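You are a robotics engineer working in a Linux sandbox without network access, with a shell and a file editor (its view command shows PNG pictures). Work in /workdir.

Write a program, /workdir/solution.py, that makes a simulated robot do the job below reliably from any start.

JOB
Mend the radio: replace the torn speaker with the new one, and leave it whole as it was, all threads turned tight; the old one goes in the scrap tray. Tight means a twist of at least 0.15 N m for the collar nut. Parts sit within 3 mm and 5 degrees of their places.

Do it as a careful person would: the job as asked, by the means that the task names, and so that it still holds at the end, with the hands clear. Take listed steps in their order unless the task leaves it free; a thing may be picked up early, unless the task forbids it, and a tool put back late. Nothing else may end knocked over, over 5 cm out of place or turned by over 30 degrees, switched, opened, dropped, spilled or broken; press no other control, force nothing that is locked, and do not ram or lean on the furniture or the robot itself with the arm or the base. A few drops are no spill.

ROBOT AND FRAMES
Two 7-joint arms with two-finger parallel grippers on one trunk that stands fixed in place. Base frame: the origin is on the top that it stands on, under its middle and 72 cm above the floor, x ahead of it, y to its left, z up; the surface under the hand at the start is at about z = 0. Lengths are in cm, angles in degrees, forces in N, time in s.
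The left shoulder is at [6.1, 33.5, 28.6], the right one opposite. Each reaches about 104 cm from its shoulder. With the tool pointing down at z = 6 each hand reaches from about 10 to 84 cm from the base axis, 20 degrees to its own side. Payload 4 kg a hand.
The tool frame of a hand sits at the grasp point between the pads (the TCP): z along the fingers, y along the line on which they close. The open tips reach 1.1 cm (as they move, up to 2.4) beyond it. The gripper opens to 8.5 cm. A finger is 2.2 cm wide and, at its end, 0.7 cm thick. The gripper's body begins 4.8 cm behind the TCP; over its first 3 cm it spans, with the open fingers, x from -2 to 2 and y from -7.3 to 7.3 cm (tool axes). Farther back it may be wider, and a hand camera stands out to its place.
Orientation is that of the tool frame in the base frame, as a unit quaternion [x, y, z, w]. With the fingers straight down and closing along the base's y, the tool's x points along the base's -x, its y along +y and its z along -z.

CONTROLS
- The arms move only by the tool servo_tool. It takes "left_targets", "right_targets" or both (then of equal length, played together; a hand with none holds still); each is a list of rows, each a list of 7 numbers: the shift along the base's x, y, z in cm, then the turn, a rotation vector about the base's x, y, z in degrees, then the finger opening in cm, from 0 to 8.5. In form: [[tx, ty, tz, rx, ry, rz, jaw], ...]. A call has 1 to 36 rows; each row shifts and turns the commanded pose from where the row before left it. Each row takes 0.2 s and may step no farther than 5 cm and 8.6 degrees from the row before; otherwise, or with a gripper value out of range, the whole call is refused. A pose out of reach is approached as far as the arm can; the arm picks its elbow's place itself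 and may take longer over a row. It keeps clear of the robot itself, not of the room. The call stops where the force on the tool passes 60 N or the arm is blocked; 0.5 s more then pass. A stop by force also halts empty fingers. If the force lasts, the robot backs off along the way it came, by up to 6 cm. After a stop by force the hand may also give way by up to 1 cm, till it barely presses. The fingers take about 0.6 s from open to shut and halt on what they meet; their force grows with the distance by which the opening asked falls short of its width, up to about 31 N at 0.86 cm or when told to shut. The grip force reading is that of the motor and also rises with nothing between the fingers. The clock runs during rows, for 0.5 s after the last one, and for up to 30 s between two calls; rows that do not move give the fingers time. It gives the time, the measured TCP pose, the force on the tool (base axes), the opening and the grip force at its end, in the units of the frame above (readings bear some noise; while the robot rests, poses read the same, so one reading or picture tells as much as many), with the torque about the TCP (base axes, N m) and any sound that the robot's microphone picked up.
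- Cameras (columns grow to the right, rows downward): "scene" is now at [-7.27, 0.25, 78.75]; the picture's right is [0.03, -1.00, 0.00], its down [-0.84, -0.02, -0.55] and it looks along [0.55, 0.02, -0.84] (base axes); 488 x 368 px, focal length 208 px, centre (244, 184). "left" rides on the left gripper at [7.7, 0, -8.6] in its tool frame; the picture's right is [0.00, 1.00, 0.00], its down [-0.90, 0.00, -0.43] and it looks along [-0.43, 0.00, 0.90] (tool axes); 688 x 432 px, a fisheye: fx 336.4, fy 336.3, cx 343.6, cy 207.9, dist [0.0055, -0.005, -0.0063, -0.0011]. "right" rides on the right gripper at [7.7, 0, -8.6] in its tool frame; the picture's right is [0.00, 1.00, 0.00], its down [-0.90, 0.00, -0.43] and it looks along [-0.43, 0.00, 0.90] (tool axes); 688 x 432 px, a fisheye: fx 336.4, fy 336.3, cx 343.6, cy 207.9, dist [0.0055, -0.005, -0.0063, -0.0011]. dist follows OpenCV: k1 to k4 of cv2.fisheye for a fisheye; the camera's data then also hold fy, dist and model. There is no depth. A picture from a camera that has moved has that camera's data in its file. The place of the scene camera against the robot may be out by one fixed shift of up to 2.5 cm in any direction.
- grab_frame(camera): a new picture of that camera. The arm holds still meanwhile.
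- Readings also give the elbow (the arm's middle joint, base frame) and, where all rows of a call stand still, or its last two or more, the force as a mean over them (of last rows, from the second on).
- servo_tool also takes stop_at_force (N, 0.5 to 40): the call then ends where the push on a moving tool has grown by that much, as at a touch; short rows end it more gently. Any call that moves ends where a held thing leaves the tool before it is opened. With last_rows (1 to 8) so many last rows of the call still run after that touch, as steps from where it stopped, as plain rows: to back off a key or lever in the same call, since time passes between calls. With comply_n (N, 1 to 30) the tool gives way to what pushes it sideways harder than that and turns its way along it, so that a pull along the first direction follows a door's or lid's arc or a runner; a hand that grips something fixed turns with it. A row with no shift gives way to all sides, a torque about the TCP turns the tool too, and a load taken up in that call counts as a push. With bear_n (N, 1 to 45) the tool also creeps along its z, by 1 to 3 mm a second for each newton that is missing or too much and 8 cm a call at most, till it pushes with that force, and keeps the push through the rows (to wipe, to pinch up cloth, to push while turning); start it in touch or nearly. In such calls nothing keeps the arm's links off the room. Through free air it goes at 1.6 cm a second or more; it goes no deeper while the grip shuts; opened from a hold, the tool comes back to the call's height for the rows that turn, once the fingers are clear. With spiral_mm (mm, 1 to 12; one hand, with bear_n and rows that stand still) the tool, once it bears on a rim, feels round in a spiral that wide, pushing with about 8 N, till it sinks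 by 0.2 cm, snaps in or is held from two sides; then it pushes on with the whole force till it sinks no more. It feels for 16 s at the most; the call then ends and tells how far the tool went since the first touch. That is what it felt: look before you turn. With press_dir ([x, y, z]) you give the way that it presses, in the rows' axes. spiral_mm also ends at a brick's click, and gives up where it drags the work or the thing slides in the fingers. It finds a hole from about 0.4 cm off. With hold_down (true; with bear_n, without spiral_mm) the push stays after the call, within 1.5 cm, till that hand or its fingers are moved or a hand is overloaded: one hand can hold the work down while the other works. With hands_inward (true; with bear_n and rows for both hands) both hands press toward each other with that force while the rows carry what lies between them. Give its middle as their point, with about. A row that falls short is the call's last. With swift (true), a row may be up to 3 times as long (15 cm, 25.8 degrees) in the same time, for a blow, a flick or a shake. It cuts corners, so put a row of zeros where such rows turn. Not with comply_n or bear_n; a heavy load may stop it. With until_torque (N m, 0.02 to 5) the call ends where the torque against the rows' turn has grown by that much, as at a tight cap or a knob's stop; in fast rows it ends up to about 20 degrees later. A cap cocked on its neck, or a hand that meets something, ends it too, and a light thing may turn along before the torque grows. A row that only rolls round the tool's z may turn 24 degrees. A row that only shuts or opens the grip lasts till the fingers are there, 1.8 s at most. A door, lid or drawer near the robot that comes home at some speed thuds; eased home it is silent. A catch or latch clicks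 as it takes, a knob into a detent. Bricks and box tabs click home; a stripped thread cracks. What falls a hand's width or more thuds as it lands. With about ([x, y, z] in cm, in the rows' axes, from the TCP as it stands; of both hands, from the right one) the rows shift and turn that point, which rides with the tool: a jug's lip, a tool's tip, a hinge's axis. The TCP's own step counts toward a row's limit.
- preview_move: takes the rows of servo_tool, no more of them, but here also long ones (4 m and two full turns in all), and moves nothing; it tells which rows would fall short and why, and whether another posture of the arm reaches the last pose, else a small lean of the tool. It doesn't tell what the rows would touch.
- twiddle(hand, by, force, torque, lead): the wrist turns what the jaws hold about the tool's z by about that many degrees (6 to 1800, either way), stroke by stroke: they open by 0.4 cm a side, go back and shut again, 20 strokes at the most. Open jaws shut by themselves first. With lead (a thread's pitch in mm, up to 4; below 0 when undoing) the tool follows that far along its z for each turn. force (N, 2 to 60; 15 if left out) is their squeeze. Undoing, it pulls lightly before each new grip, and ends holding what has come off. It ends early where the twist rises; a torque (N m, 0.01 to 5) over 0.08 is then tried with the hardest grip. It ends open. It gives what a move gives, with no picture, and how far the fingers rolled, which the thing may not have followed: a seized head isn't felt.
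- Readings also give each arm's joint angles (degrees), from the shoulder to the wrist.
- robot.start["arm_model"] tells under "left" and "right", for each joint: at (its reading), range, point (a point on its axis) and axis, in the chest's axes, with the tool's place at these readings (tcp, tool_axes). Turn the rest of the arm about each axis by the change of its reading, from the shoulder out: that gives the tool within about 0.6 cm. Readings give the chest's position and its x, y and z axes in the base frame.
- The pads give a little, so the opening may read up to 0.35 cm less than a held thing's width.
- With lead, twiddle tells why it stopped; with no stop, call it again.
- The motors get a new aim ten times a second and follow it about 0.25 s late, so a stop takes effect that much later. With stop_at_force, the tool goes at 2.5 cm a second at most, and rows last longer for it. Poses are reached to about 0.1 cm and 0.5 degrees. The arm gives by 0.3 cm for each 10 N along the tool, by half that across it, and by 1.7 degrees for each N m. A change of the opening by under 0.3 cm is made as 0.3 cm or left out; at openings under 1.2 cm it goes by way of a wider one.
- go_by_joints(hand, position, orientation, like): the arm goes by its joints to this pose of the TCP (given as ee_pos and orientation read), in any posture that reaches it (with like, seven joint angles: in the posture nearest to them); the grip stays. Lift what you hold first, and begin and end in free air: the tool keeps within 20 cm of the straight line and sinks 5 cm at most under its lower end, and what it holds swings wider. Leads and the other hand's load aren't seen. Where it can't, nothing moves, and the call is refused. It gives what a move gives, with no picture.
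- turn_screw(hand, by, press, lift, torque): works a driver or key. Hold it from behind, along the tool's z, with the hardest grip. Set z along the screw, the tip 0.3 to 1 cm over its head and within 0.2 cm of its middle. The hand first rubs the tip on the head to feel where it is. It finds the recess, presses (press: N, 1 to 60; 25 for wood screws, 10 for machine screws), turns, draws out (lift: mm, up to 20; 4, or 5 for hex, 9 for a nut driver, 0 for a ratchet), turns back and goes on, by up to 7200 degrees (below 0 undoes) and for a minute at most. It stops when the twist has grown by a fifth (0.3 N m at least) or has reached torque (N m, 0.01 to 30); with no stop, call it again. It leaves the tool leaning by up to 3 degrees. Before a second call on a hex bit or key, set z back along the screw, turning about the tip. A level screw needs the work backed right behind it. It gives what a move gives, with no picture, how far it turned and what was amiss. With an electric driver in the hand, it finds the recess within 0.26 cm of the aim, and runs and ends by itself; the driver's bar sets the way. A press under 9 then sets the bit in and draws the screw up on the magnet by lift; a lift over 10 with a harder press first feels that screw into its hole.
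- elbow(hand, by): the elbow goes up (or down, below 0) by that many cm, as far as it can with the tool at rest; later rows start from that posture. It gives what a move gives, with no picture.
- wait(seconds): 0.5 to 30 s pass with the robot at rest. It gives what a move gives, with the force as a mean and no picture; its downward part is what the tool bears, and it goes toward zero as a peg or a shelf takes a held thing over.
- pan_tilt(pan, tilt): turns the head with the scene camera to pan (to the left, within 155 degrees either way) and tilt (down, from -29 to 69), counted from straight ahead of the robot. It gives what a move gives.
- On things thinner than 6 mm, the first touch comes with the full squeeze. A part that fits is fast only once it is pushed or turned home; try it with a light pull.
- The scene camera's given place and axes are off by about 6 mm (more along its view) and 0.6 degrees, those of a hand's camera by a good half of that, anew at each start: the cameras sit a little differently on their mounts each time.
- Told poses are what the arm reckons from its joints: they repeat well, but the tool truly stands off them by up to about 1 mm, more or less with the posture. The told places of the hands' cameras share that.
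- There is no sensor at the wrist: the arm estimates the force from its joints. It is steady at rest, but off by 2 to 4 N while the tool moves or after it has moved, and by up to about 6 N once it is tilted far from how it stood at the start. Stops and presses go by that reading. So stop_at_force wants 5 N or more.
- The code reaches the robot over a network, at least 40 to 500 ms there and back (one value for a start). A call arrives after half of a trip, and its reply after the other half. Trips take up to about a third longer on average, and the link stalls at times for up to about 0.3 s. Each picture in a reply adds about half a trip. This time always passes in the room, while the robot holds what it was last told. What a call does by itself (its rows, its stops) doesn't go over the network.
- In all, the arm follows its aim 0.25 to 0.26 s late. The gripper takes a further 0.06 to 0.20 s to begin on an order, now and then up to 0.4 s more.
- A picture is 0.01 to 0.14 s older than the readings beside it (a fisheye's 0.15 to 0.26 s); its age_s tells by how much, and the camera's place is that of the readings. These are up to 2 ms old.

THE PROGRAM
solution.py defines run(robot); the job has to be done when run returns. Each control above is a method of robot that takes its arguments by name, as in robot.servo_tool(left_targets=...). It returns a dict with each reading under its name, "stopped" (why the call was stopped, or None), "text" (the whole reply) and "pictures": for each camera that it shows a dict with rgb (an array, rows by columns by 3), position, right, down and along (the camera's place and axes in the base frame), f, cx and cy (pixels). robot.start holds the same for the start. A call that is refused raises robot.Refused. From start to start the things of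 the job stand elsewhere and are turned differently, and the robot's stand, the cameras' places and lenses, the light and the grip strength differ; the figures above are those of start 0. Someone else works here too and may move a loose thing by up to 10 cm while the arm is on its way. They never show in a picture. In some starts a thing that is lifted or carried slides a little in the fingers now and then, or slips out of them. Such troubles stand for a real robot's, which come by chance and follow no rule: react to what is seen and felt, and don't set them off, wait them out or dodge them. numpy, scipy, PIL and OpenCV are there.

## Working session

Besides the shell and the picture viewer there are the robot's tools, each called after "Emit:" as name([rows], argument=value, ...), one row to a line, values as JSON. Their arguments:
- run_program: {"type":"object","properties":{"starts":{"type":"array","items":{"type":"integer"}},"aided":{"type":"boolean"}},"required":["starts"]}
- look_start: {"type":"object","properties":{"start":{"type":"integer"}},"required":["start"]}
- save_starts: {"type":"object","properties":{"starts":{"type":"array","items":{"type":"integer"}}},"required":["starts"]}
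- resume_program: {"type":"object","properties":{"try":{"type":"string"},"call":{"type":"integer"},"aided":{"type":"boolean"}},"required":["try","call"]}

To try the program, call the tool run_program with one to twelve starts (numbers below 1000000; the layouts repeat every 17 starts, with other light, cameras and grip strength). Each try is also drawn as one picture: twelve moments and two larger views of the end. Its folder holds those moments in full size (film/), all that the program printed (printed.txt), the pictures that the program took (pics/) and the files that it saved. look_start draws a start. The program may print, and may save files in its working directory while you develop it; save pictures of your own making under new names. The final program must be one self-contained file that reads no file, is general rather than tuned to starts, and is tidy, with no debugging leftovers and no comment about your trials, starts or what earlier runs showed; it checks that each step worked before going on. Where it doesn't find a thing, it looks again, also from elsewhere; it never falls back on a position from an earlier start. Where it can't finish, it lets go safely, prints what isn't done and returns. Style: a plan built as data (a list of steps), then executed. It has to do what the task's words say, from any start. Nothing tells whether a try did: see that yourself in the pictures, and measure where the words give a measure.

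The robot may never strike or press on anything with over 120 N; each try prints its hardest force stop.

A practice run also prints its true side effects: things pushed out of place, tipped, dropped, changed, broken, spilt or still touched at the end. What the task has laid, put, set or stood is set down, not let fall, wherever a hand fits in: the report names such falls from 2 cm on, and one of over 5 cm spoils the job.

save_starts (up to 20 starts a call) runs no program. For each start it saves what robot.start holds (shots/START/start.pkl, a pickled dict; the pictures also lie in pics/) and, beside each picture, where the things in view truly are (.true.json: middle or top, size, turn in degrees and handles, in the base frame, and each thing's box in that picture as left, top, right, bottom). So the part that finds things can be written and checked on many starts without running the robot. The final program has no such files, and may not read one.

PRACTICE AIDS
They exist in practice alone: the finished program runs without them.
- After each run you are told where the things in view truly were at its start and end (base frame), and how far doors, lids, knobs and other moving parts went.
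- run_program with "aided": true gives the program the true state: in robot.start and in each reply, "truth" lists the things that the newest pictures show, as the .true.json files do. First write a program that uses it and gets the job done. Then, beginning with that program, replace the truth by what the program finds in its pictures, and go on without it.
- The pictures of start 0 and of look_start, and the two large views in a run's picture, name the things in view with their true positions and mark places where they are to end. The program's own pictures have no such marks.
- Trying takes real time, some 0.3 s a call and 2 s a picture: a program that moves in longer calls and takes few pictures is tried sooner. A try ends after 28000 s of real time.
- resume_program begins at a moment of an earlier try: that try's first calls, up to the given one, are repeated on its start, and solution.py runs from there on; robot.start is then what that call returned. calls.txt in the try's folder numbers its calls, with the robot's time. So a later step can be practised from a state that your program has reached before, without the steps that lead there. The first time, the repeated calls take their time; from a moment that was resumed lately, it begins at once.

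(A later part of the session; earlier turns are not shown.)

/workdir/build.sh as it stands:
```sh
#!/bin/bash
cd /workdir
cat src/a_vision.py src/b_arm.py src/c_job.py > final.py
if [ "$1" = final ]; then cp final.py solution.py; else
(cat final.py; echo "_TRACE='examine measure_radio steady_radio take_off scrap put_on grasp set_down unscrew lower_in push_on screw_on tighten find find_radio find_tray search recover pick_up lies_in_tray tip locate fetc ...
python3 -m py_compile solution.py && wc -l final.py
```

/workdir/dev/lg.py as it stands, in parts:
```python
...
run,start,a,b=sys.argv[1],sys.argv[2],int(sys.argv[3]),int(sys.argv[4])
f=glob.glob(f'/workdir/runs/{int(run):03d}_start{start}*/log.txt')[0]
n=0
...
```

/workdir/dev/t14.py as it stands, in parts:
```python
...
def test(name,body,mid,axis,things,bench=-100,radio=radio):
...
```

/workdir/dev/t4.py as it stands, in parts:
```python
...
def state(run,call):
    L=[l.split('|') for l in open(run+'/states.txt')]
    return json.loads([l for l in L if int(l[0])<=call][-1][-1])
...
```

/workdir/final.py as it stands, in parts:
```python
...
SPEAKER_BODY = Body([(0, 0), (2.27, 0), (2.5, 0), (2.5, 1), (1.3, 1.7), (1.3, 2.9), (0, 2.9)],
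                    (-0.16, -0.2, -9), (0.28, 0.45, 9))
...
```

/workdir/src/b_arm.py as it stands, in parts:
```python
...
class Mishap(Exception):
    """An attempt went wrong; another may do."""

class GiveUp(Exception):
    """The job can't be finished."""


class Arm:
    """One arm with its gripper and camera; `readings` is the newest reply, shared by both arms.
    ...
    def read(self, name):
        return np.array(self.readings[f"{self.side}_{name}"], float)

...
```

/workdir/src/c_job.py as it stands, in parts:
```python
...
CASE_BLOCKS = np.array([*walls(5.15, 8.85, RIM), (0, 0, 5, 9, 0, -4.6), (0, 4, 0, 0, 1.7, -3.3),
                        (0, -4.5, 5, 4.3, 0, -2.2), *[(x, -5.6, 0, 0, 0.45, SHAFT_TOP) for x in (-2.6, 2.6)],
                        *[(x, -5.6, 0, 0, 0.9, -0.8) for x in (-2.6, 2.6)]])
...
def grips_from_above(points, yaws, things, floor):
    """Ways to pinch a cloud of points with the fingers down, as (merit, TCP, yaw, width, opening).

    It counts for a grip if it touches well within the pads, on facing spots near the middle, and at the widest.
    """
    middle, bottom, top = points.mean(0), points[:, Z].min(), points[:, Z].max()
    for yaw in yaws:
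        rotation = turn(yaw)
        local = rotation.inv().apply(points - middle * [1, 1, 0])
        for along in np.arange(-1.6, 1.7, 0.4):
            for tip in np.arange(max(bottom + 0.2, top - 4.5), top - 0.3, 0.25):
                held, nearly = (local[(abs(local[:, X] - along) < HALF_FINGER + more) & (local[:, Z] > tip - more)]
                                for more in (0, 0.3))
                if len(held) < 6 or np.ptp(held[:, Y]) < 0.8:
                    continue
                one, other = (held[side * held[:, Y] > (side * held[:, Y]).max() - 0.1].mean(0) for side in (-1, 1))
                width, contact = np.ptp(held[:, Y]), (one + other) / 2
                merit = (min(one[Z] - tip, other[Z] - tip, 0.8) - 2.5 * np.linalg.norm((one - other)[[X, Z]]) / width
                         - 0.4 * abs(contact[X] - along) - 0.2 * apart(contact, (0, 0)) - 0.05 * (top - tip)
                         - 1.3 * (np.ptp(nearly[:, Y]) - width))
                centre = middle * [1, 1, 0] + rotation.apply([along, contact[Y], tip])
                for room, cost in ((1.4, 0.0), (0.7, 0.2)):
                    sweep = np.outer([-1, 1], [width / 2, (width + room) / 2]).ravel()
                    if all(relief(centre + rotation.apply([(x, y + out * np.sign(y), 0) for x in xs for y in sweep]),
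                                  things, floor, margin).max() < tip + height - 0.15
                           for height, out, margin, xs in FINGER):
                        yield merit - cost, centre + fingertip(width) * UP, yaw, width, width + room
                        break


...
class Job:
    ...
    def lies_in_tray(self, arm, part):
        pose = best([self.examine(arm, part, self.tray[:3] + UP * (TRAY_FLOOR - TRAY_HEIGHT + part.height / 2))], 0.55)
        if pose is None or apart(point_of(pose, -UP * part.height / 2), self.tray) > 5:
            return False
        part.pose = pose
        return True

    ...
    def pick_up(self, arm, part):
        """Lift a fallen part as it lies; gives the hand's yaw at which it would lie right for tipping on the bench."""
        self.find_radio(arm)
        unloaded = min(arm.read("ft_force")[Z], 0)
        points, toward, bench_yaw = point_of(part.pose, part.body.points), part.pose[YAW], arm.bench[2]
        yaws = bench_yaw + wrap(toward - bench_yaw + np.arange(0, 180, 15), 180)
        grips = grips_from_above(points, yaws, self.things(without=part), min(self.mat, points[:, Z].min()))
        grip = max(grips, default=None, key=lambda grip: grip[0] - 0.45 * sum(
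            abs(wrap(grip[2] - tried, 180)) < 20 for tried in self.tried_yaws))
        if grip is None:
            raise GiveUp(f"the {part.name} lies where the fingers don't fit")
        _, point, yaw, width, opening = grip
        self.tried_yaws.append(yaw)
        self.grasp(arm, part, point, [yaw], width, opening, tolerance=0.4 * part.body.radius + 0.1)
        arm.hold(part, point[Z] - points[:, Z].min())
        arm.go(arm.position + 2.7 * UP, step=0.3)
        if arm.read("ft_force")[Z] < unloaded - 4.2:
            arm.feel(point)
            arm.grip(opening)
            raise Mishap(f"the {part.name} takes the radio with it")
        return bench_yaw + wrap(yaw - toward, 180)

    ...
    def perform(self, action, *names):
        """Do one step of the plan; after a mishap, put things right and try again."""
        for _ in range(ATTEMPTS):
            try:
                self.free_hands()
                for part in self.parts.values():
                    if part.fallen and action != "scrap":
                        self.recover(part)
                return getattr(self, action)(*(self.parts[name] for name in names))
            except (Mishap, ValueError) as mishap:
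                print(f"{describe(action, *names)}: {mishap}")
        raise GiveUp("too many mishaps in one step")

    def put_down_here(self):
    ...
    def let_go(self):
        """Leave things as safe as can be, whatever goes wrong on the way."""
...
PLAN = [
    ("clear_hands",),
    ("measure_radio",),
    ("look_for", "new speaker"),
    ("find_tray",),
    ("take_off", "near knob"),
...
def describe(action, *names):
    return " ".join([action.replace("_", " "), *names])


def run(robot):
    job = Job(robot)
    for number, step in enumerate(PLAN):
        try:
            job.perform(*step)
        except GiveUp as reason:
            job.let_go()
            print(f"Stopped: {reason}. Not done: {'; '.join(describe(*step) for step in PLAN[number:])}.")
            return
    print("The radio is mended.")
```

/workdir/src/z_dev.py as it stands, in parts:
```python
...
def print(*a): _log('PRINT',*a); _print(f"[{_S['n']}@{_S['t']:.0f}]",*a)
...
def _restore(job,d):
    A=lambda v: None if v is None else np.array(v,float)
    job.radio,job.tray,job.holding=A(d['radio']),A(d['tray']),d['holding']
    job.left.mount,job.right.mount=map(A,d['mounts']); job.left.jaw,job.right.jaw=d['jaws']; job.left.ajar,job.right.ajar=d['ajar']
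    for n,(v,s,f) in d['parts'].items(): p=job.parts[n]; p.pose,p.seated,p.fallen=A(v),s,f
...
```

View /workdir/m1.png

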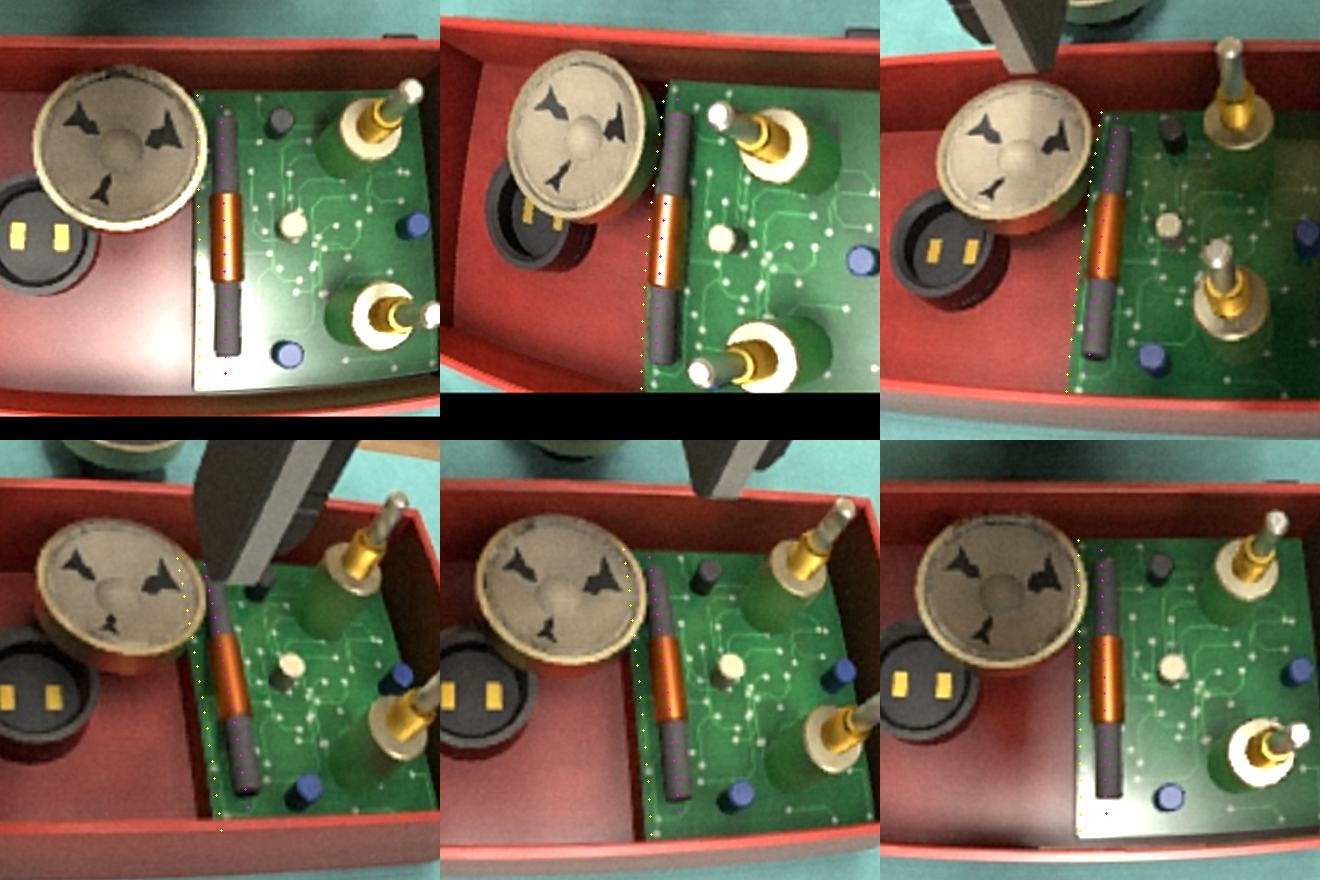

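```bash
cd /workdir && python3 - <<'E'
p='src/c_job.py'; s=open(p).read()
def rep(a,b):
    global s
    assert s.count(a)==1,(s.count(a),a)
    s=s.replace(a,b)
rep('(0, -4.5, 5, 4.3, 0, -2.2)','(0, -4.9, 5, 4, 0, -2.4)')
rep('np.arange(max(bottom + 0.2, top - 4.5), top - 0.3, 0.25)','np.arange(top - 0.3, max(bottom + 0.16, top - 4.5), -0.23)')
rep('raise GiveUp(f"the {part.name} lies where','raise Mishap(f"the {part.name} lies where')
rep('''        """Do one step of the plan; after a mishap, put things right and try again."""''','''        """Do one step of the plan, and tell whether it worked; after a mishap, put things right and try again."""''')
rep('''                return getattr(self, action)(*(self.parts[name] for name in names))
''','''                getattr(self, action)(*(self.parts[name] for name in names))
                return True
''')
rep('''        raise GiveUp("too many mishaps in one step")
''','''        return False
''')
rep('''        try:
            job.perform(*step)
        except GiveUp as reason:
            job.let_go()
            print(f"Stopped: {reason}. Not done: {'; '.join(describe(*step) for step in PLAN[number:])}.")
''','''        if not job.perform(*step):
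            job.let_go()
            print(f"Not done: {'; '.join(describe(*step) for step in PLAN[number:])}.")
''')
open(p,'w').write(s)
p='src/b_arm.py'; s=open(p).read()
rep('''class GiveUp(Exception):
    """The job can't be finished."""


''','')
open(p,'w').write(s)
E
sed -i 's/_S\[.step.\]=a\[0\]; return _perform/_S["step"]=a[0]; return _perform/' dev/x5.py
cat > dev/mkres.py <<'E'
import sys,glob
run,start,call,nsteps=sys.argv[1:5]
d=glob.glob(f'/workdir/runs/{int(run):03d}_start{start}*')[0]
L=[l.rstrip('\n').split('|') for l in open(d+'/states.txt') if l.split('|')[0]==call]
l=L[0]; step=tuple(x for x in l[1:-1] if x)
open('/workdir/dev/xr.py','w').write(f'''
def _run(robot):
    job=Job(robot); _restore(job,_json.loads({l[-1]!r})); _S['n']={call}
    k=PLAN.index({step!r})
    for st in PLAN[k:k+{nsteps}]: print(st,job.perform(*st))
''')
print(step,d)
E
cat >> dev/t14.py <<'E'
test('56',SPEAKER_BODY,(44.64,18.27,3.01),(0,0,1),[],-70,np.array([42.05,16.76,6.11,-0.08,0,0]))
E
python3 dev/mkres.py 29 56 338 1 && ./build.sh dev dev/xr.py && python3 dev/t14.py | grep -A2 -E '^(56|corner|nut flat|ring flat|knob|torn|mat)'
```

```text
('scrap', 'torn speaker') /workdir/runs/029_start56
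1239 final.py
corner 339 0.5s
   0.01 [44.98 23.02  8.74] yaw -110 w 1.01 open 2.41 tip 6.32
   -0.62 [43.42 21.95  5.57] yaw -140 w 3.98 open 5.38 tip 3.33
--
torn51 306 0.4s
   0.24 [44.45 17.64  6.59] yaw 14 w 2.60 open 4.00 tip 4.18
   0.07 [45.6  17.88  7.27] yaw -1 w 2.65 open 4.05 tip 4.87
--
mat side 1959 0.7s
   0.45 [42.08 40.97  4.77] yaw -121 w 5.00 open 6.40 tip 2.69
   0.41 [41.87 41.62  4.11] yaw -76 w 4.78 open 6.18 tip 2.00
--
knob side 860 0.3s
   0.62 [30.03  0.04  3.97] yaw -127 w 2.28 open 3.68 tip 1.55
   0.59 [30.   -0.    3.97] yaw -37 w 1.90 open 3.30 tip 1.55
--
nut flat 432 0.1s
   0.54 [30.   0.   3.8] yaw -45 w 2.56 open 3.96 tip 1.39
   0.54 [30.   0.   3.8] yaw -30 w 2.56 open 3.96 tip 1.39
--
ring flat 324 0.1s
   0.47 [30.   -0.    3.33] yaw 0 w 5.80 open 7.20 tip 1.42
   0.47 [30.    0.    3.33] yaw -75 w 5.80 open 7.20 tip 1.42
--
56 61 0.3s
   0.28 [44.64 18.27  6.24] yaw 15 w 5.00 open 6.40 tip 4.16
   0.28 [44.64 18.27  6.24] yaw -15 w 5.00 open 6.40 tip 4.16
```

Emit:
resume_program(try="runs/029_start56", call=338, aided=true)

```text
start 56: the program ran to its end; ended at 710 s after 54 calls; force stops 0; side effects: none; picture: runs/030_start56/film.png
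truly, at the start (base frame, cm): new speaker middle [53.0, 17.0, 2.7], turned -57.0 degrees; radio front middle [42.0, 17.0, 6.5], turned -90.0 degrees; collar nut middle [39.4, 11.4, 6.8], turned -90.0 degrees; radio knob middle [39.4, 11.4, 8.6], turned -90.0 degrees; collar nut middle [44.6, 11.4, 6.8], turned -90.0 degrees; radio knob middle [44.6, 11.4, 8.6], turned -90.0 degrees; scrap tray top [46.5, -13.0, 1.6], turned -90.0 degrees; scrap tray middle [46.5, -13.0, 2.6], turned -90.0 degrees; glue tube middle [63.0, 45.0, 4.2], turned -90.0 degrees; paste jar middle [63.0, 54.0, 3.6], turned -90.0 degrees; radio case middle [42.4, 17.0, 5.1], turned -90.0 degrees; teal work mat middle [38.0, 17.0, 0.6], turned -90.0 degrees; radio leaflet middle [67.5, 17.0, 13.3], turned -90.0 degrees; flux bottle middle [73.5, 42.7, 4.7], turned -90.0 degrees; supplies mat middle [68.0, 49.5, 0.6], turned -90.0 degrees; solder tube middle [73.5, 49.5, 4.7], turned -90.0 degrees
truly, at the end (base frame, cm): new speaker middle [53.0, 17.0, 2.7], turned -57.0 degrees; speaker ring middle [40.0, 32.3, 1.7], turned -101.0 degrees; radio front middle [28.6, 22.9, 2.3], turned -90.0 degrees; collar nut middle [30.6, 2.9, 1.8], turned 60.0 degrees; radio knob middle [30.6, 9.0, 2.2], turned -88.0 degrees; collar nut middle [36.1, -1.2, 1.8], turned 60.0 degrees; radio knob middle [42.0, 1.4, 2.2], turned -90.0 degrees; torn speaker middle [46.7, -13.1, 3.1], turned -169.0 degrees; scrap tray top [46.5, -13.0, 1.6], turned -90.0 degrees; scrap tray middle [46.5, -13.0, 2.6], turned -90.0 degrees; radio case middle [42.4, 16.8, 5.1], turned -90.0 degrees; radio leaflet middle [67.5, 17.0, 13.3], turned -90.0 degrees; teal work mat middle [38.0, 17.0, 0.6], turned -90.0 degrees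; blue cloth middle [27.3, 66.9, 2.1], its own corners [[34.6, 75.7, 0.1], [23.8, 73.7, 0.1], [21.6, 57.8, 0.1], [39.1, 67.4, 1.5]], 22% lying open; glue tube middle [63.0, 45.0, 4.2], turned -90.0 degrees; paste jar middle [63.0, 54.0, 3.6], turned -90.0 degrees
[392@710] ('scrap', 'torn speaker') True
```

```bash
cd /workdir && cat build.sh && ./build.sh final && wc -l solution.py && awk 'length>120' solution.py | head; ls; ls runs | tail -20
```

```text
#!/bin/bash
cd /workdir
cat src/a_vision.py src/b_arm.py src/c_job.py > final.py
if [ "$1" = final ]; then cp final.py solution.py; else
(cat final.py; echo "_TRACE='examine measure_radio steady_radio take_off scrap put_on grasp set_down unscrew lower_in push_on screw_on tighten find find_radio find_tray search recover pick_up lies_in_tray tip locate fetch_front check_seated offset_in_hand park'.split()"; cat src/z_dev.py $2) > solution.py; fi
python3 -m py_compile solution.py && wc -l final.py
1239 final.py
1239 solution.py
__pycache__
build.sh
dev
dump.py
e1.py
e10.py
e11.py
e12.py
e13.py
e2.py
e3.py
e4.py
e5.py
e6.py
e7.py
e8.py
e9.py
final.py
lib0.py
m1.png
m2.png
mont.py
pics
pre.py
runs
shots
solution.py
src
src_v1
src_v2
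start0
vis0.py
027_start31
027_start37
027_start39
027_start41
027_start42
027_start44
027_start46
028_start39
028_start50
028_start51
028_start52
028_start53
028_start55
029_start56
029_start57
029_start58
029_start59
029_start60
029_start61
030_start56
```

```bash
cd /workdir && cat src/a_vision.py
```

```text
"""Mend the radio: take it apart, swap the torn speaker for the new one, and put it together again.

Lengths are in cm, angles in degrees. A pose is [x, y, z, yaw, pitch, roll] of the middle of a thing's top face.
"""
from functools import lru_cache

import cv2
import numpy as np
from scipy.optimize import least_squares
from scipy.spatial.transform import Rotation

X, Y, Z, YAW, PITCH, ROLL = range(6)
UP = np.array([0.0, 0.0, 1.0])


def turn(yaw, pitch=0.0, roll=0.0):
    return Rotation.from_euler("ZYX", [yaw, pitch, roll], degrees=True)


def wrap(angle, period=360.0):
    return (angle + period / 2) % period - period / 2


def point_of(pose, local):
    return pose[:3] + turn(*pose[3:]).apply(local)


def apart(a, b):
    """The level distance between places."""
    return np.linalg.norm(np.asarray(a)[..., :2] - np.asarray(b)[..., :2], axis=-1)


def pose_along(middle, axis, height):
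    """The pose of a round thing: its pitch is the lean of its axis, its yaw the way that it leans."""
    yaw, pitch = np.degrees([np.arctan2(axis[Y], axis[X]), np.arctan2(apart(axis, (0, 0)), axis[Z])])
    return np.r_[middle + axis * height / 2, yaw, pitch, 0]


def grid(centre, radius, step):
    ticks = np.arange(-radius, radius + step / 2, step)
    return np.asarray(centre)[:3] + np.stack(np.meshgrid(ticks, ticks, [0.0]), -1).reshape(-1, 3)


def cube(across, up):
    return np.mgrid[-across:across + 1, -across:across + 1, -up:up + 1].reshape(3, -1).T


# ---------------------------------------------------------------- what the things look like

def line(start, end, z=0.0, wall=0.0, count=8):
    """Edge points as rows [place, normal, height of the wall below]; the normal points to the right of the way."""
    start, end = np.array(start, float), np.array(end, float)
    places = start + np.outer((np.arange(count) + 0.5) / count, end - start)
    dx, dy = (end - start) / np.linalg.norm(end - start)
    return np.c_[places, np.tile([z, dy, -dx, 0.0, wall], (count, 1))]


def box(x0, x1, y0, y1, z=0.0, wall=0.0, step=1.0, hollow=False):
    corners = [(x0, y0), (x1, y0), (x1, y1), (x0, y1)][::-1 if hollow else 1]
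    sides = zip(corners, corners[1:] + corners[:1])
    return np.vstack([line(a, b, z, wall, max(1, int(apart(a, b) / step))) for a, b in sides])


def circle(radius, z=0.0, wall=0.0, count=32, hollow=False):
    angles = np.arange(count) * 2 * np.pi / count
    outward = np.c_[np.cos(angles), np.sin(angles), np.zeros(count)]
    return np.c_[radius * outward + z * UP, -outward if hollow else outward, np.full(count, wall)]


class Look:
    """Edges across which a mix of the log colours falls by at least `contrast`, sought on a grid that wide."""

    def __init__(self, mix, contrast, step, outline, detail=(), angular=False):
        self.mix, self.contrast, self.step, self.angular = mix, contrast, step, angular
        self.outline = np.vstack(outline)
        self.detail = np.vstack([np.empty((0, 7)), *detail])
        self.edges = np.vstack([self.outline, self.detail])


GRILLE = [box(0.82 * i - 0.13, 0.82 * i + 0.27, 0.63, 7.98, step=1.2, hollow=True) for i in range(-5, 6)]
DIAL = box(-3.7, 3.7, -1.88, -0.52, z=1.4, step=0.7, hollow=True)
FRONT = Look((1, 0, 0), 0.15, 0.9, [box(-5.3, 5.3, -9, 9, step=0.8)], [DIAL, *GRILLE], angular=True)
CASE = Look((1, -1, 0), 0.3, 0.9, [box(-5.3, 5.3, -9, 9, wall=4.6, step=0.6)], angular=True)
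TRAY = Look((1, -1, 0), 0.08, 0.9, [box(-5.45, 5.45, -5.95, 5.95)], angular=True)
KNOB = Look((0, -1, 0), 0.2, 0.2, [circle(1.09, wall=1.9), circle(0.83, hollow=True)])
NUT_TOP = Look((1, -0.7, 0), 0.1, 0.2, [circle(1.29, count=40)])
NUT_SIDE = Look((1, 0, -1), 0.2, 0.25, [circle(1.29, wall=1.2, count=40)])
RING = Look((-0.3, -0.7, 1), 0.1, 0.3, [circle(2.9, wall=1.0), circle(2.1, wall=0.5, hollow=True)])
NEW_SPEAKER = Look((-0.5, -0.5, 0), 0.15, 0.25, [circle(2.27, count=48)])
TORN_SPEAKER = Look((1, -1, 0), 0.12, 0.3, [circle(2.5, count=48)])


class Body:
    """A round part however it lies: its section as corners (radius, depth below the top), and the bounds of its tints.

    Tints are the logs of red over green, of green over blue, and of green over the mat's green.
    Within `cap` of the axis, the top face has another tint.
    """

    def __init__(self, section, least, most, cap=0.0):
        self.least, self.most, self.cap = least, most, cap
        self.radius, self.height = np.max(section, axis=0)
        corners = np.array(section) * [1, -1]
        self.sides = list(zip(corners, np.roll(corners, -1, axis=0)))
        self.waist = UP * corners[corners[:, 0] == self.radius, 1].mean()
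        self.points = np.vstack([circle(*corner, count=48)[:, :3] for start, end in self.sides
                                 for corner in np.linspace(start, end, 2 + int(apart(start, end) / 0.7))[1:]])
        solid = cv2.fillPoly(np.zeros((999, 999), np.uint8), [np.int32(100 * corners + 499)], 1)
        self.solid = cv2.erode(solid, np.ones((5, 5)))

    @lru_cache(None)
    def features(self, angle):
        """What shows from that angle off the axis, as rows [point, direction, kind].

        The kind is 0 for a point on an edge, 1 for one that has the body's tints and -1 for one that hasn't.
        """
        eye, rows = turn(0, angle).apply(UP), []
        for start, end in self.sides:
            middle, (outward, upward) = (start + end) / 2, end - start
            if start[0] > 0:
                ring = circle(*start, count=int(50 * start[0] / self.radius))
                rows.append(np.c_[ring[:, :3], np.cross(UP, ring[:, 3:6]), ring[:, 6]])
            if middle[0] > 0 and apart(start, end) > 0.35:
                kind = -1 if middle[0] < self.cap and middle[1] == 0 else 1
                rows.append(circle(*middle, wall=kind, count=12) * [1, 1, 1, 0, 0, 0, 1])
            if abs(outward * eye[Z]) < abs(upward * eye[X]):
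                grazing = np.arccos(outward * eye[Z] / (upward * eye[X]))
                outline = line(start, end, count=int(8 * apart(start, end) / self.radius))
                for side in (-1, 1):
                    plane = np.array([(np.cos(grazing), side * np.sin(grazing), 0), UP])
                    rows.append(np.c_[outline[:, :2] @ plane, outline[:, [4, 3]] * [-1, 1] @ plane, outline[:, 6]])
        rows = np.vstack(rows)
        rays = rows[:, None, :3] + np.arange(0.1, 2 * self.radius, 0.1)[:, None] * eye
        cells = np.clip(np.int32(100 * np.stack([rays[..., Z], apart(rays, (0, 0))]) + 499), 0, 998)
        return rows[~self.solid[tuple(cells)].any(1) & (abs(rows[:, 3:6] @ eye) < 0.9)]


MAT_TINTS = (-0.28, 0.02, 0.0)
KNOB_BODY = Body([(0, 0), (0.83, 0), (1.14, 0.1), (1.14, 1.9), (0.35, 1.9), (0.35, 1), (0, 1)],
                 (-0.15, -0.2, -9), (0.2, 0.25, -0.25), cap=0.8)
NUT_BODY = Body([(0.58, 0), (1.28, 0), (1.28, 0.8), (0.95, 0.8), (0.95, 1.2), (0.58, 1.2)],
                (-0.5, 0.4, -9), (0.45, 9, 9))
RING_BODY = Body([(2.15, 0), (2.9, 0), (2.9, 1), (2.55, 1), (2.55, 0.5), (2.15, 0.5)], (-9, -9, -9), (0, -0.2, 9))
SPEAKER_BODY = Body([(0, 0), (2.27, 0), (2.5, 0), (2.5, 1), (1.3, 1.7), (1.3, 2.9), (0, 2.9)],
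                    (-0.16, -0.2, -9), (0.28, 0.45, 9))


# ---------------------------------------------------------------- finding things in pictures

def sample(layer, pixels):
    layer, pixels = np.asarray(layer, np.float32), pixels.astype(np.float32)
    return np.vstack([cv2.remap(layer, pixels[i:i + 30000], None, cv2.INTER_LINEAR, borderMode=cv2.BORDER_REPLICATE)
                      for i in range(0, len(pixels), 30000)])


class View:
    """A hand camera's picture; `mount` is the shift and turn by which that camera sits off its told place."""

    FINGER_ROW = 258

    def __init__(self, picture, mount):
        self.picture = picture
        self.colours = cv2.GaussianBlur(np.log(np.asarray(picture["rgb"], np.float32) + 30), (0, 0), 0.7)
        self.remount(mount)

    def remount(self, mount):
        told = np.array([self.picture[axis] for axis in ("right", "down", "along")], float)
        self.eye = np.array(self.picture["position"], float) + mount[:3] @ told
        self.axes = Rotation.from_rotvec(mount[3:], degrees=True).as_matrix() @ told

    def project(self, points):
        lens = self.picture
        x, y, z = np.moveaxis((points - self.eye) @ self.axes.T, -1, 0)
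        radius = np.hypot(x, y) + 1e-9
        angle = np.arctan2(radius, z)
        scale = angle * np.polyval([*lens["dist"][::-1], 1], angle ** 2) / radius
        return np.stack([lens["cx"] + lens["f"] * x * scale, lens["cy"] + lens["fy"] * y * scale], -1)

    def pixels_per_cm(self, point):
        return self.picture["f"] / np.linalg.norm(point[:3] - self.eye)

    def shows(self, points):
        """Whether the points lie in the part of the picture that the fingers leave free."""
        u, v = np.moveaxis(self.project(points), -1, 0)
        return (abs(u - self.picture["cx"]) < 290) & (v > 8) & (v < self.FINGER_ROW)

    def mixed(self, mix):
        return self.colours @ np.array(mix, np.float32)

    def mask(self, body):
        """Where the picture has the body's tints; the teal mat tells the colour of the light."""
        tints = self.mixed([[1, 0, 0], [-1, 1, 1], [0, -1, 0]])
        teal = (tints[..., 0] < -0.15) & (abs(tints[..., 1]) < 0.15)
        if teal.any():
            tints += MAT_TINTS - np.median(tints[teal], axis=0)
        return np.all((tints > body.least) & (tints < body.most), axis=-1).astype(np.uint8)

    def edges(self, edges, places, rotation):
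        """Edge points and normals in the base frame; a wall that faces the camera shows its foot as the outline."""
        points = places + rotation.apply(edges[:, :3])
        normals = rotation.apply(edges[:, 3:6])
        facing = ((self.eye - points) * normals).sum(-1) > 0
        return points - (facing * edges[:, 6])[..., None] * rotation.apply(UP), normals

    def match(self, look, edges, pose, reach):
        """For each edge point: the nearest pixel on a fitting edge, the normal there, and whether there is one."""
        rotation = turn(*pose[3:])
        points, normals = self.edges(edges, pose[:3], rotation)
        pixels = self.project(points)
        along = self.project(points + 0.01 * np.cross(rotation.apply(UP), normals)) - pixels
        across = along[:, ::-1] * [-1, 1] / np.linalg.norm(along, axis=1)[:, None]
        steps = np.arange(-reach - 2, reach + 2.01, 0.5)
        profile = sample(self.mixed(look.mix), pixels[:, None] + steps[:, None] * across[:, None])
        fall, steps = profile[:, :-6] - profile[:, 6:], steps[3:-3]
        nearest = 1 + np.argmax(fall[:, 1:-1] * (1 - 0.4 * (steps[1:-1] / reach) ** 2), axis=1)
        before, peak, after = (fall[np.arange(len(nearest)), nearest + k] for k in (-1, 0, 1))
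        shift = steps[nearest] + 0.25 * np.clip((after - before) / (2 * peak - before - after + 1e-6), -1, 1)
        return pixels + shift[:, None] * across, across, (peak > look.contrast) & (peak >= np.maximum(before, after))

    def misfit(self, edges, pose, matches):
        pixels, across, found = matches
        points, _ = self.edges(edges, pose[:3], turn(*pose[3:]))
        return ((self.project(points) - pixels) * across).sum(1)[found]


def fit(view, look, pose, free, rough=False, slack=1.3):
    """Refine the `free` entries of a pose; also gives the share of its edges seen within `slack` pixels."""
    pose, free, blur = np.array(pose, float), list(free), 0.0
    reach = int(np.clip((1.3 if rough else 0.5) * look.step * view.pixels_per_cm(pose), 4, 60))
    for edges, reach in [(look.outline, reach), (look.outline, reach // 2 + 1), (look.edges, 3), (look.edges, 3)]:
        matches = view.match(look, edges, pose, reach)
        if matches[2].sum() < 8:
            return pose, 0.0

        def misfit(values):
            pose[free] = values[1:]
            return np.r_[view.misfit(edges, pose, matches) - values[0], values[0]]

        result = least_squares(misfit, [blur, *pose[free]], loss="cauchy", f_scale=reach / 4, max_nfev=12)
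        blur, pose[free] = np.clip(result.x[0], -2, 2), result.x[1:]
    groups = [group for group in (look.outline, look.detail) if len(group)]
    errors = [view.misfit(group, pose, view.match(look, group, pose, 4)) - blur for group in groups]
    return pose, min((abs(error) < slack).sum() / len(group) for error, group in zip(errors, groups))


def detect(view, look, guess, radius, yaws=(0,), free=None, keep=4):
    """Fit the look at its likeliest places within `radius` of the guess; gives each pose with the share seen."""
    places = grid(guess, radius, look.step)
    places = places[view.shows(places)]
    if not len(places):
        return []
    layer, scores = view.mixed(look.mix), []
    for yaw in yaws:
        points, normals = view.edges(look.outline[::2], places[:, None], turn(guess[YAW] + yaw, *guess[PITCH:]))
        inside, outside = (sample(layer, view.project(points + side * 0.8 * look.step * normals)) for side in (-1, 1))
        scores.append(np.tanh((inside - outside) / (2 * look.contrast)).mean(1))
    scores, fits = np.array(scores), []
    for _ in range(keep):
        yaw, place = np.unravel_index(scores.argmax(), scores.shape)
        if scores[yaw, place] < 0.2:
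            break
        start = [*places[place], guess[YAW] + yaws[yaw], *guess[PITCH:]]
        fits.append(fit(view, look, start, free or ([X, Y, YAW] if look.angular else [X, Y]), rough=True))
        alike = abs(wrap(np.array(yaws) - yaws[yaw])) < 45
        scores[np.ix_(alike, apart(places, places[place]) < 5 * look.step)] = 0
    return fits


def best(fits, least):
    """The pose of the best of the fits, if enough of its edges are seen."""
    pose, share = max(fits, key=lambda found: found[1], default=(None, 0))
    return pose if share >= least else None


def calibrate(views, pose):
    """The camera's mount and the front's pose from pictures of the front, whose height is known."""
    own_poses = [best([fit(view, FRONT, found, [X, Y, Z, YAW]) for found, _ in detect(view, FRONT, pose, 2.7, (-3, 3))]
                      + [fit(view, FRONT, pose, [X, Y, Z, YAW], rough=True)], 0.45) for view in views]
    if any(own is None for own in own_poses):
        return None
    matches = [view.match(FRONT, FRONT.edges, own, 3) for view, own in zip(views, own_poses)]
    pose = np.array(pose, float)

    def misfit(values):
        pose[[X, Y, YAW]] = values[6:9]
        for view in views:
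            view.remount(values[:6])
        pixels = [view.misfit(FRONT.edges, pose, found) - values[9] for view, found in zip(views, matches)]
        return np.concatenate([*pixels, np.tile(0.5 * values[3:6], 8)])

    start = least_squares(misfit, np.r_[np.zeros(6), pose[[X, Y, YAW]], 0.0], loss="soft_l1").x
    result = least_squares(misfit, start, loss="cauchy", f_scale=0.5)
    return (result.x[:6], pose) if np.median(abs(misfit(result.x))) < 0.6 else None


def patches(view, body, places, near, keep=3):
    """Those of the places at which the picture shows a lone patch of the body's tints, the likeliest first."""
    places, found = places[view.shows(places)], []
    if not len(places):
        return found
    mask = cv2.morphologyEx(view.mask(body), cv2.MORPH_CLOSE, np.ones((3, 3)))
    _, holes, sizes, _ = cv2.connectedComponentsWithStats(1 - mask, connectivity=4)
    mask[sizes[holes, cv2.CC_STAT_AREA] < np.pi * (body.radius * view.pixels_per_cm(places.mean(0))) ** 2] = 1
    on, around = (np.vstack([circle(body.radius * scale, count=12)[:, :3] for scale in scales])
                  for scales in ((0.3, 0.6, 0.9), (1.6, 2.1)))
    scores = np.subtract(*(sample(mask, view.project(places[:, None] + rings)).mean(1) for rings in (on, around)))
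    scores = np.where(scores > 0.2, scores + 1 - apart(places, near) / 50, 0)
    while len(found) < keep and scores.max() > 0:
        found.append(places[scores.argmax()])
        scores[apart(places, found[-1]) < 2 * body.radius] = 0
    return found


def evidence(view, body):
    """Layers that tell how clearly a pixel lies on an edge of each of 8 directions, and has the body's tints or not."""
    dx, dy = (cv2.Sobel(view.colours, cv2.CV_32F, order, 1 - order, scale=1 / 8) for order in (1, 0))
    strength, mask = (dx * dx + dy * dy).mean(2) + 0.025 ** 2, view.mask(body)
    cos, sin = (dy * dy - dx * dx).mean(2) / strength, -2 * (dx * dy).mean(2) / strength
    edges = [np.maximum(0, cos * np.cos(angle) + sin * np.sin(angle)) for angle in np.arange(8) * np.pi / 4]
    return np.float32([*edges, mask, 1 - mask])


def widened(layers, pixels):
    """The evidence for a search in steps of so many pixels."""
    disc = cv2.getStructuringElement(cv2.MORPH_ELLIPSE, (2 * int(pixels / 2) + 1,) * 2)
    layers = [*(cv2.dilate(layer, disc) for layer in layers[:8]), *layers[8:]]
    return np.array([cv2.GaussianBlur(layer, (0, 0), max(0.7, 0.45 * pixels)) for layer in layers])


def agreement(view, layers, body, middle, axis, shifts):
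    """For each shift of the body: by how much the evidence speaks for it, and the share of its edges seen."""
    ray = (view.eye - middle) / np.linalg.norm(view.eye - middle)
    side = np.cross(axis, ray) / np.linalg.norm(np.cross(axis, ray))
    frame = np.array([np.cross(side, axis), side, axis])
    rows = body.features(2 * round(np.degrees(np.arccos(axis @ ray)) / 2))
    points, is_edge = middle + axis * body.height / 2 + rows[:, :3] @ frame, rows[:, 6] == 0
    pixels = view.project(points)
    direction = np.arctan2(*(view.project(points + 0.01 * rows[:, 3:6] @ frame) - pixels).T[::-1])
    layer = np.where(is_edge, np.round(8 * direction / np.pi) % 8, 8.5 - rows[:, 6] / 2).astype(int)
    weights = np.float32(is_edge / (np.bincount(layer)[layer] + 4))
    cells = np.round(pixels) @ [1, layers.shape[2]] + layer * layers[0].size
    moves = np.round(view.project(middle + shifts) - view.project(middle)) @ [1, layers.shape[2]]
    seen = layers.take(np.int32(cells) + np.int32(moves)[:, None], mode="clip")
    return seen.sum(1) - np.where(is_edge, 0.33, 0.5).sum(), seen @ weights / weights.sum()


def fit_body(views, body, place):
    """The middle and the axis of the body near a place, and the share of its edges that the best three views show."""
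    evidences, count = [evidence(view, body) for view in views], np.arange(150)
    axes = Rotation.from_euler("ZY", np.c_[2.4 * count, np.arccos(1 - (2 * count + 1) / len(count))]).apply(UP)
    guesses, shifts, step, spread = [(place, axis[None]) for axis in axes], cube(8, 4), 0.1 + 0.13 * body.radius, 0.25

    def judge(middle, axis):
        scores, shares = np.stack([agreement(view, layers, body, middle, axis, step * shifts)
                                   for view, layers in zip(views, wide)], axis=-1)
        top = scores.sum(1).argmax()
        return -scores[top].sum(), middle + step * shifts[top], axis, np.sort(shares[top])[-3:].mean()

    for level, keep in enumerate((20, 10, 8, 5, 3, 2, 1)):
        wide = [widened(layers, step * view.pixels_per_cm(place)) for view, layers in zip(views, evidences)]
        results = [min((judge(middle, axis) for axis in axes), key=lambda found: found[0]) for middle, axes in guesses]
        results, kept = sorted(results, key=lambda found: found[0]), []
        for _, middle, axis, _ in results:
            if not any(axis @ other > np.cos(1.5 * spread) and np.linalg.norm(middle - at) < 3 * step
                       for at, other in kept):
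                kept.append((middle, axis))
        kept = kept[:keep] + [(middle, -axis) for middle, axis in kept[:4] if level == 1]
        shifts, step, spread = cube(2, 2), step / 1.45, spread / 1.45
        nudges = Rotation.from_rotvec(spread * np.vstack([np.zeros(3), np.eye(3), -np.eye(3)]))
        guesses = [(middle, nudges.apply(axis)) for middle, axis in kept]
    return results[0][1:]
```

```bash
cd /workdir && cat src/b_arm.py
```

```text
# ---------------------------------------------------------------- the arms

DOWN = Rotation.from_quat([0, 1, 0, 0])
OPEN, SHUT = 8.5, 0.0
HALF_FINGER = 1.1
NEAREST, FARTHEST, AHEAD = 27, 66, 56  # a hand looks from so far off its shoulder, and no farther ahead


def fingertip(gap):
    """How far the fingertips reach beyond the TCP at that opening."""
    return np.interp(gap, [2.5, 3.5, 5.0, 6.5, 8.5], [2.42, 2.32, 2.08, 1.76, 1.07])


class Mishap(Exception):
    """An attempt went wrong; another may do."""


class Arm:
    """One arm with its gripper and camera; `readings` is the newest reply, shared by both arms.

    `rest` is a place and yaw out of the other arm's way, and `posture` has about the joint angles for it.
    `bench` is the place and yaw at which the arm can tilt its hand far both ways close over the mat.
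    """

    def __init__(self, robot, readings, side, shoulder, yaw_range, rest, posture, bench, lookouts):
        self.robot, self.readings, self.side = robot, readings, side
        self.shoulder, self.yaw_range = np.array(shoulder), yaw_range
        self.rest, self.posture, self.bench, self.lookouts = rest, posture, bench, lookouts
        self.mount = np.zeros(6)
        self.jaw = self.ajar = OPEN
        self.load, self.load_gap, self.hang = None, 0.0, 0.0
        self.heard = ""

    def read(self, name):
        return np.array(self.readings[f"{self.side}_{name}"], float)

    @property
    def position(self):
        return self.read("ee_pos")

    @property
    def gap(self):
        return float(self.read("finger_gap"))

    @property
    def angles(self):
        """Yaw, pitch and roll of the tool from pointing straight down; the wrist's joint tells which turn it is on."""
        yaw, pitch, roll = (Rotation.from_quat(self.read("orientation")) * DOWN.inv()).as_euler("ZYX", degrees=True)
        about = -np.sign(self.shoulder[Y]) * self.read("joint angles")[6] - 145
        return np.array([about + wrap(yaw - about), pitch, roll])

    def hold(self, part, hang):
        """Note that the fingers hold a part whose lowest point is that far below the TCP."""
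        self.load, self.load_gap, self.hang = part, self.gap, hang
        part.seated = False

    def call(self, control, **arguments):
        """Run a control and tell why it stopped, if it did; a load that is gone is marked as fallen here."""
        try:
            reply = getattr(self.robot, control)(**arguments)
        except self.robot.Refused as refusal:
            raise Mishap(f"{control} was refused: {refusal}") from None
        self.readings.update(reply)
        self.heard += str(reply.get("heard") or "")
        if self.load and (self.gap < min(self.load_gap - 0.6, 1.3) or "left the tool" in str(reply["stopped"])):
            part, self.load = self.load, None
            part.fallen, part.pose = True, np.r_[self.position, self.angles]
            raise Mishap(f"the {part.name} slipped out")
        return reply["stopped"]

    def play(self, steps, **options):
        """Play steps of [shift, turn] with the jaws as last set; tells why they were stopped, if they were."""
        rows = [[*map(float, step), float(self.jaw)] for step in steps]
        for first in range(0, len(rows), 36):
            stopped = self.call("servo_tool", **{f"{self.side}_targets": rows[first:first + 36]}, **options)
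            if stopped:
                return stopped
        return None

    def path(self, points, angles, step):
        """Steps through the points, turning evenly to the angles on the way."""
        points = np.vstack([self.position, *points])
        start = self.angles
        change = np.zeros(3) if angles is None else np.r_[angles, 0, 0][:3] - start
        lengths = np.linalg.norm(np.diff(points, axis=0), axis=1) + 1e-6
        counts = np.ceil(lengths * max(1 / step, abs(change).sum() / 8 / lengths.sum())).astype(int)
        shifts = np.repeat(np.diff(points, axis=0) / counts[:, None], counts, axis=0)
        turns = Rotation.from_euler("ZYX", np.linspace(start, start + change, len(shifts) + 1), degrees=True)
        return np.c_[shifts, (turns[1:] * turns[:-1].inv()).as_rotvec(degrees=True)]

    def go(self, *points, angles=None, jaw=None, step=4.0, still=0, exact=True):
        """Move through free air; unless `exact`, as near as the arm gets will do."""
        if jaw is not None:
            self.set_jaw(jaw)
        for way in (points, points[-1:]):
            stopped = self.play([*self.path(way, angles, step), *np.zeros((still, 6))])
            turned = angles is None or abs(wrap(np.r_[angles, 0, 0][:3] - self.angles)).max() < 5
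            if (turned and np.linalg.norm(self.position - points[-1]) < 0.6) or not (exact or stopped):
                return
            if stopped:
                break
        raise Mishap(f"the {self.side} arm didn't get there ({stopped or 'out of reach'})")

    def align(self, point, angles):
        """Move to a pose and take out what error remains."""
        for _ in range(3):
            self.go(point, angles=angles, step=2.0, still=1)
            if apart(self.position, point) < 0.05:
                break

    def feel(self, point, force=7, step=0.3):
        """Move slowly toward a point; tells whether something was met on the way, twice at the same place."""
        touch = np.inf
        while self.play(self.path([point], None, step), stop_at_force=force):
            distance = np.linalg.norm(self.position - point)
            if distance > touch - 0.3:
                return True
            touch = distance
        return touch < 0.3

    def rise(self, height, step=2.0):
        if self.position[Z] < height - 0.3:
            self.go([*self.position[:2], height], step=step, exact=False)

    def retire(self, height):
        """Rise to that height, then take the hand and the elbow out of the way."""
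        *place, yaw = self.rest
        self.rise(height)
        self.go(place, angles=self.angles[:1], jaw=OPEN, exact=False)
        self.call("go_by_joints", hand=self.side, position=place, like=self.posture,
                  orientation=(turn(yaw) * DOWN).as_quat().tolist())

    def set_jaw(self, jaw):
        self.jaw = min(jaw, OPEN)
        if jaw != SHUT:
            self.load, self.ajar = None, self.jaw

    def grip(self, jaw):
        self.set_jaw(jaw)
        self.play(np.zeros((1, 6)))

    def roll(self, by, rise=0.0, **options):
        """Turn the tool about its own axis."""
        count = int(np.ceil(abs(by) / 24)) or 1
        return self.play([[0, 0, rise / count, 0, 0, by / count]] * count, **options)

    def within_reach(self, place):
        place = np.array([min(place[X], AHEAD), place[Y]])
        distance = apart(place, self.shoulder)
        return self.shoulder + (place - self.shoulder) * np.clip(distance, NEAREST, FARTHEST) / distance

    def look(self):
        return View(self.robot.grab_frame(camera=self.side)["pictures"][self.side], self.mount)
```

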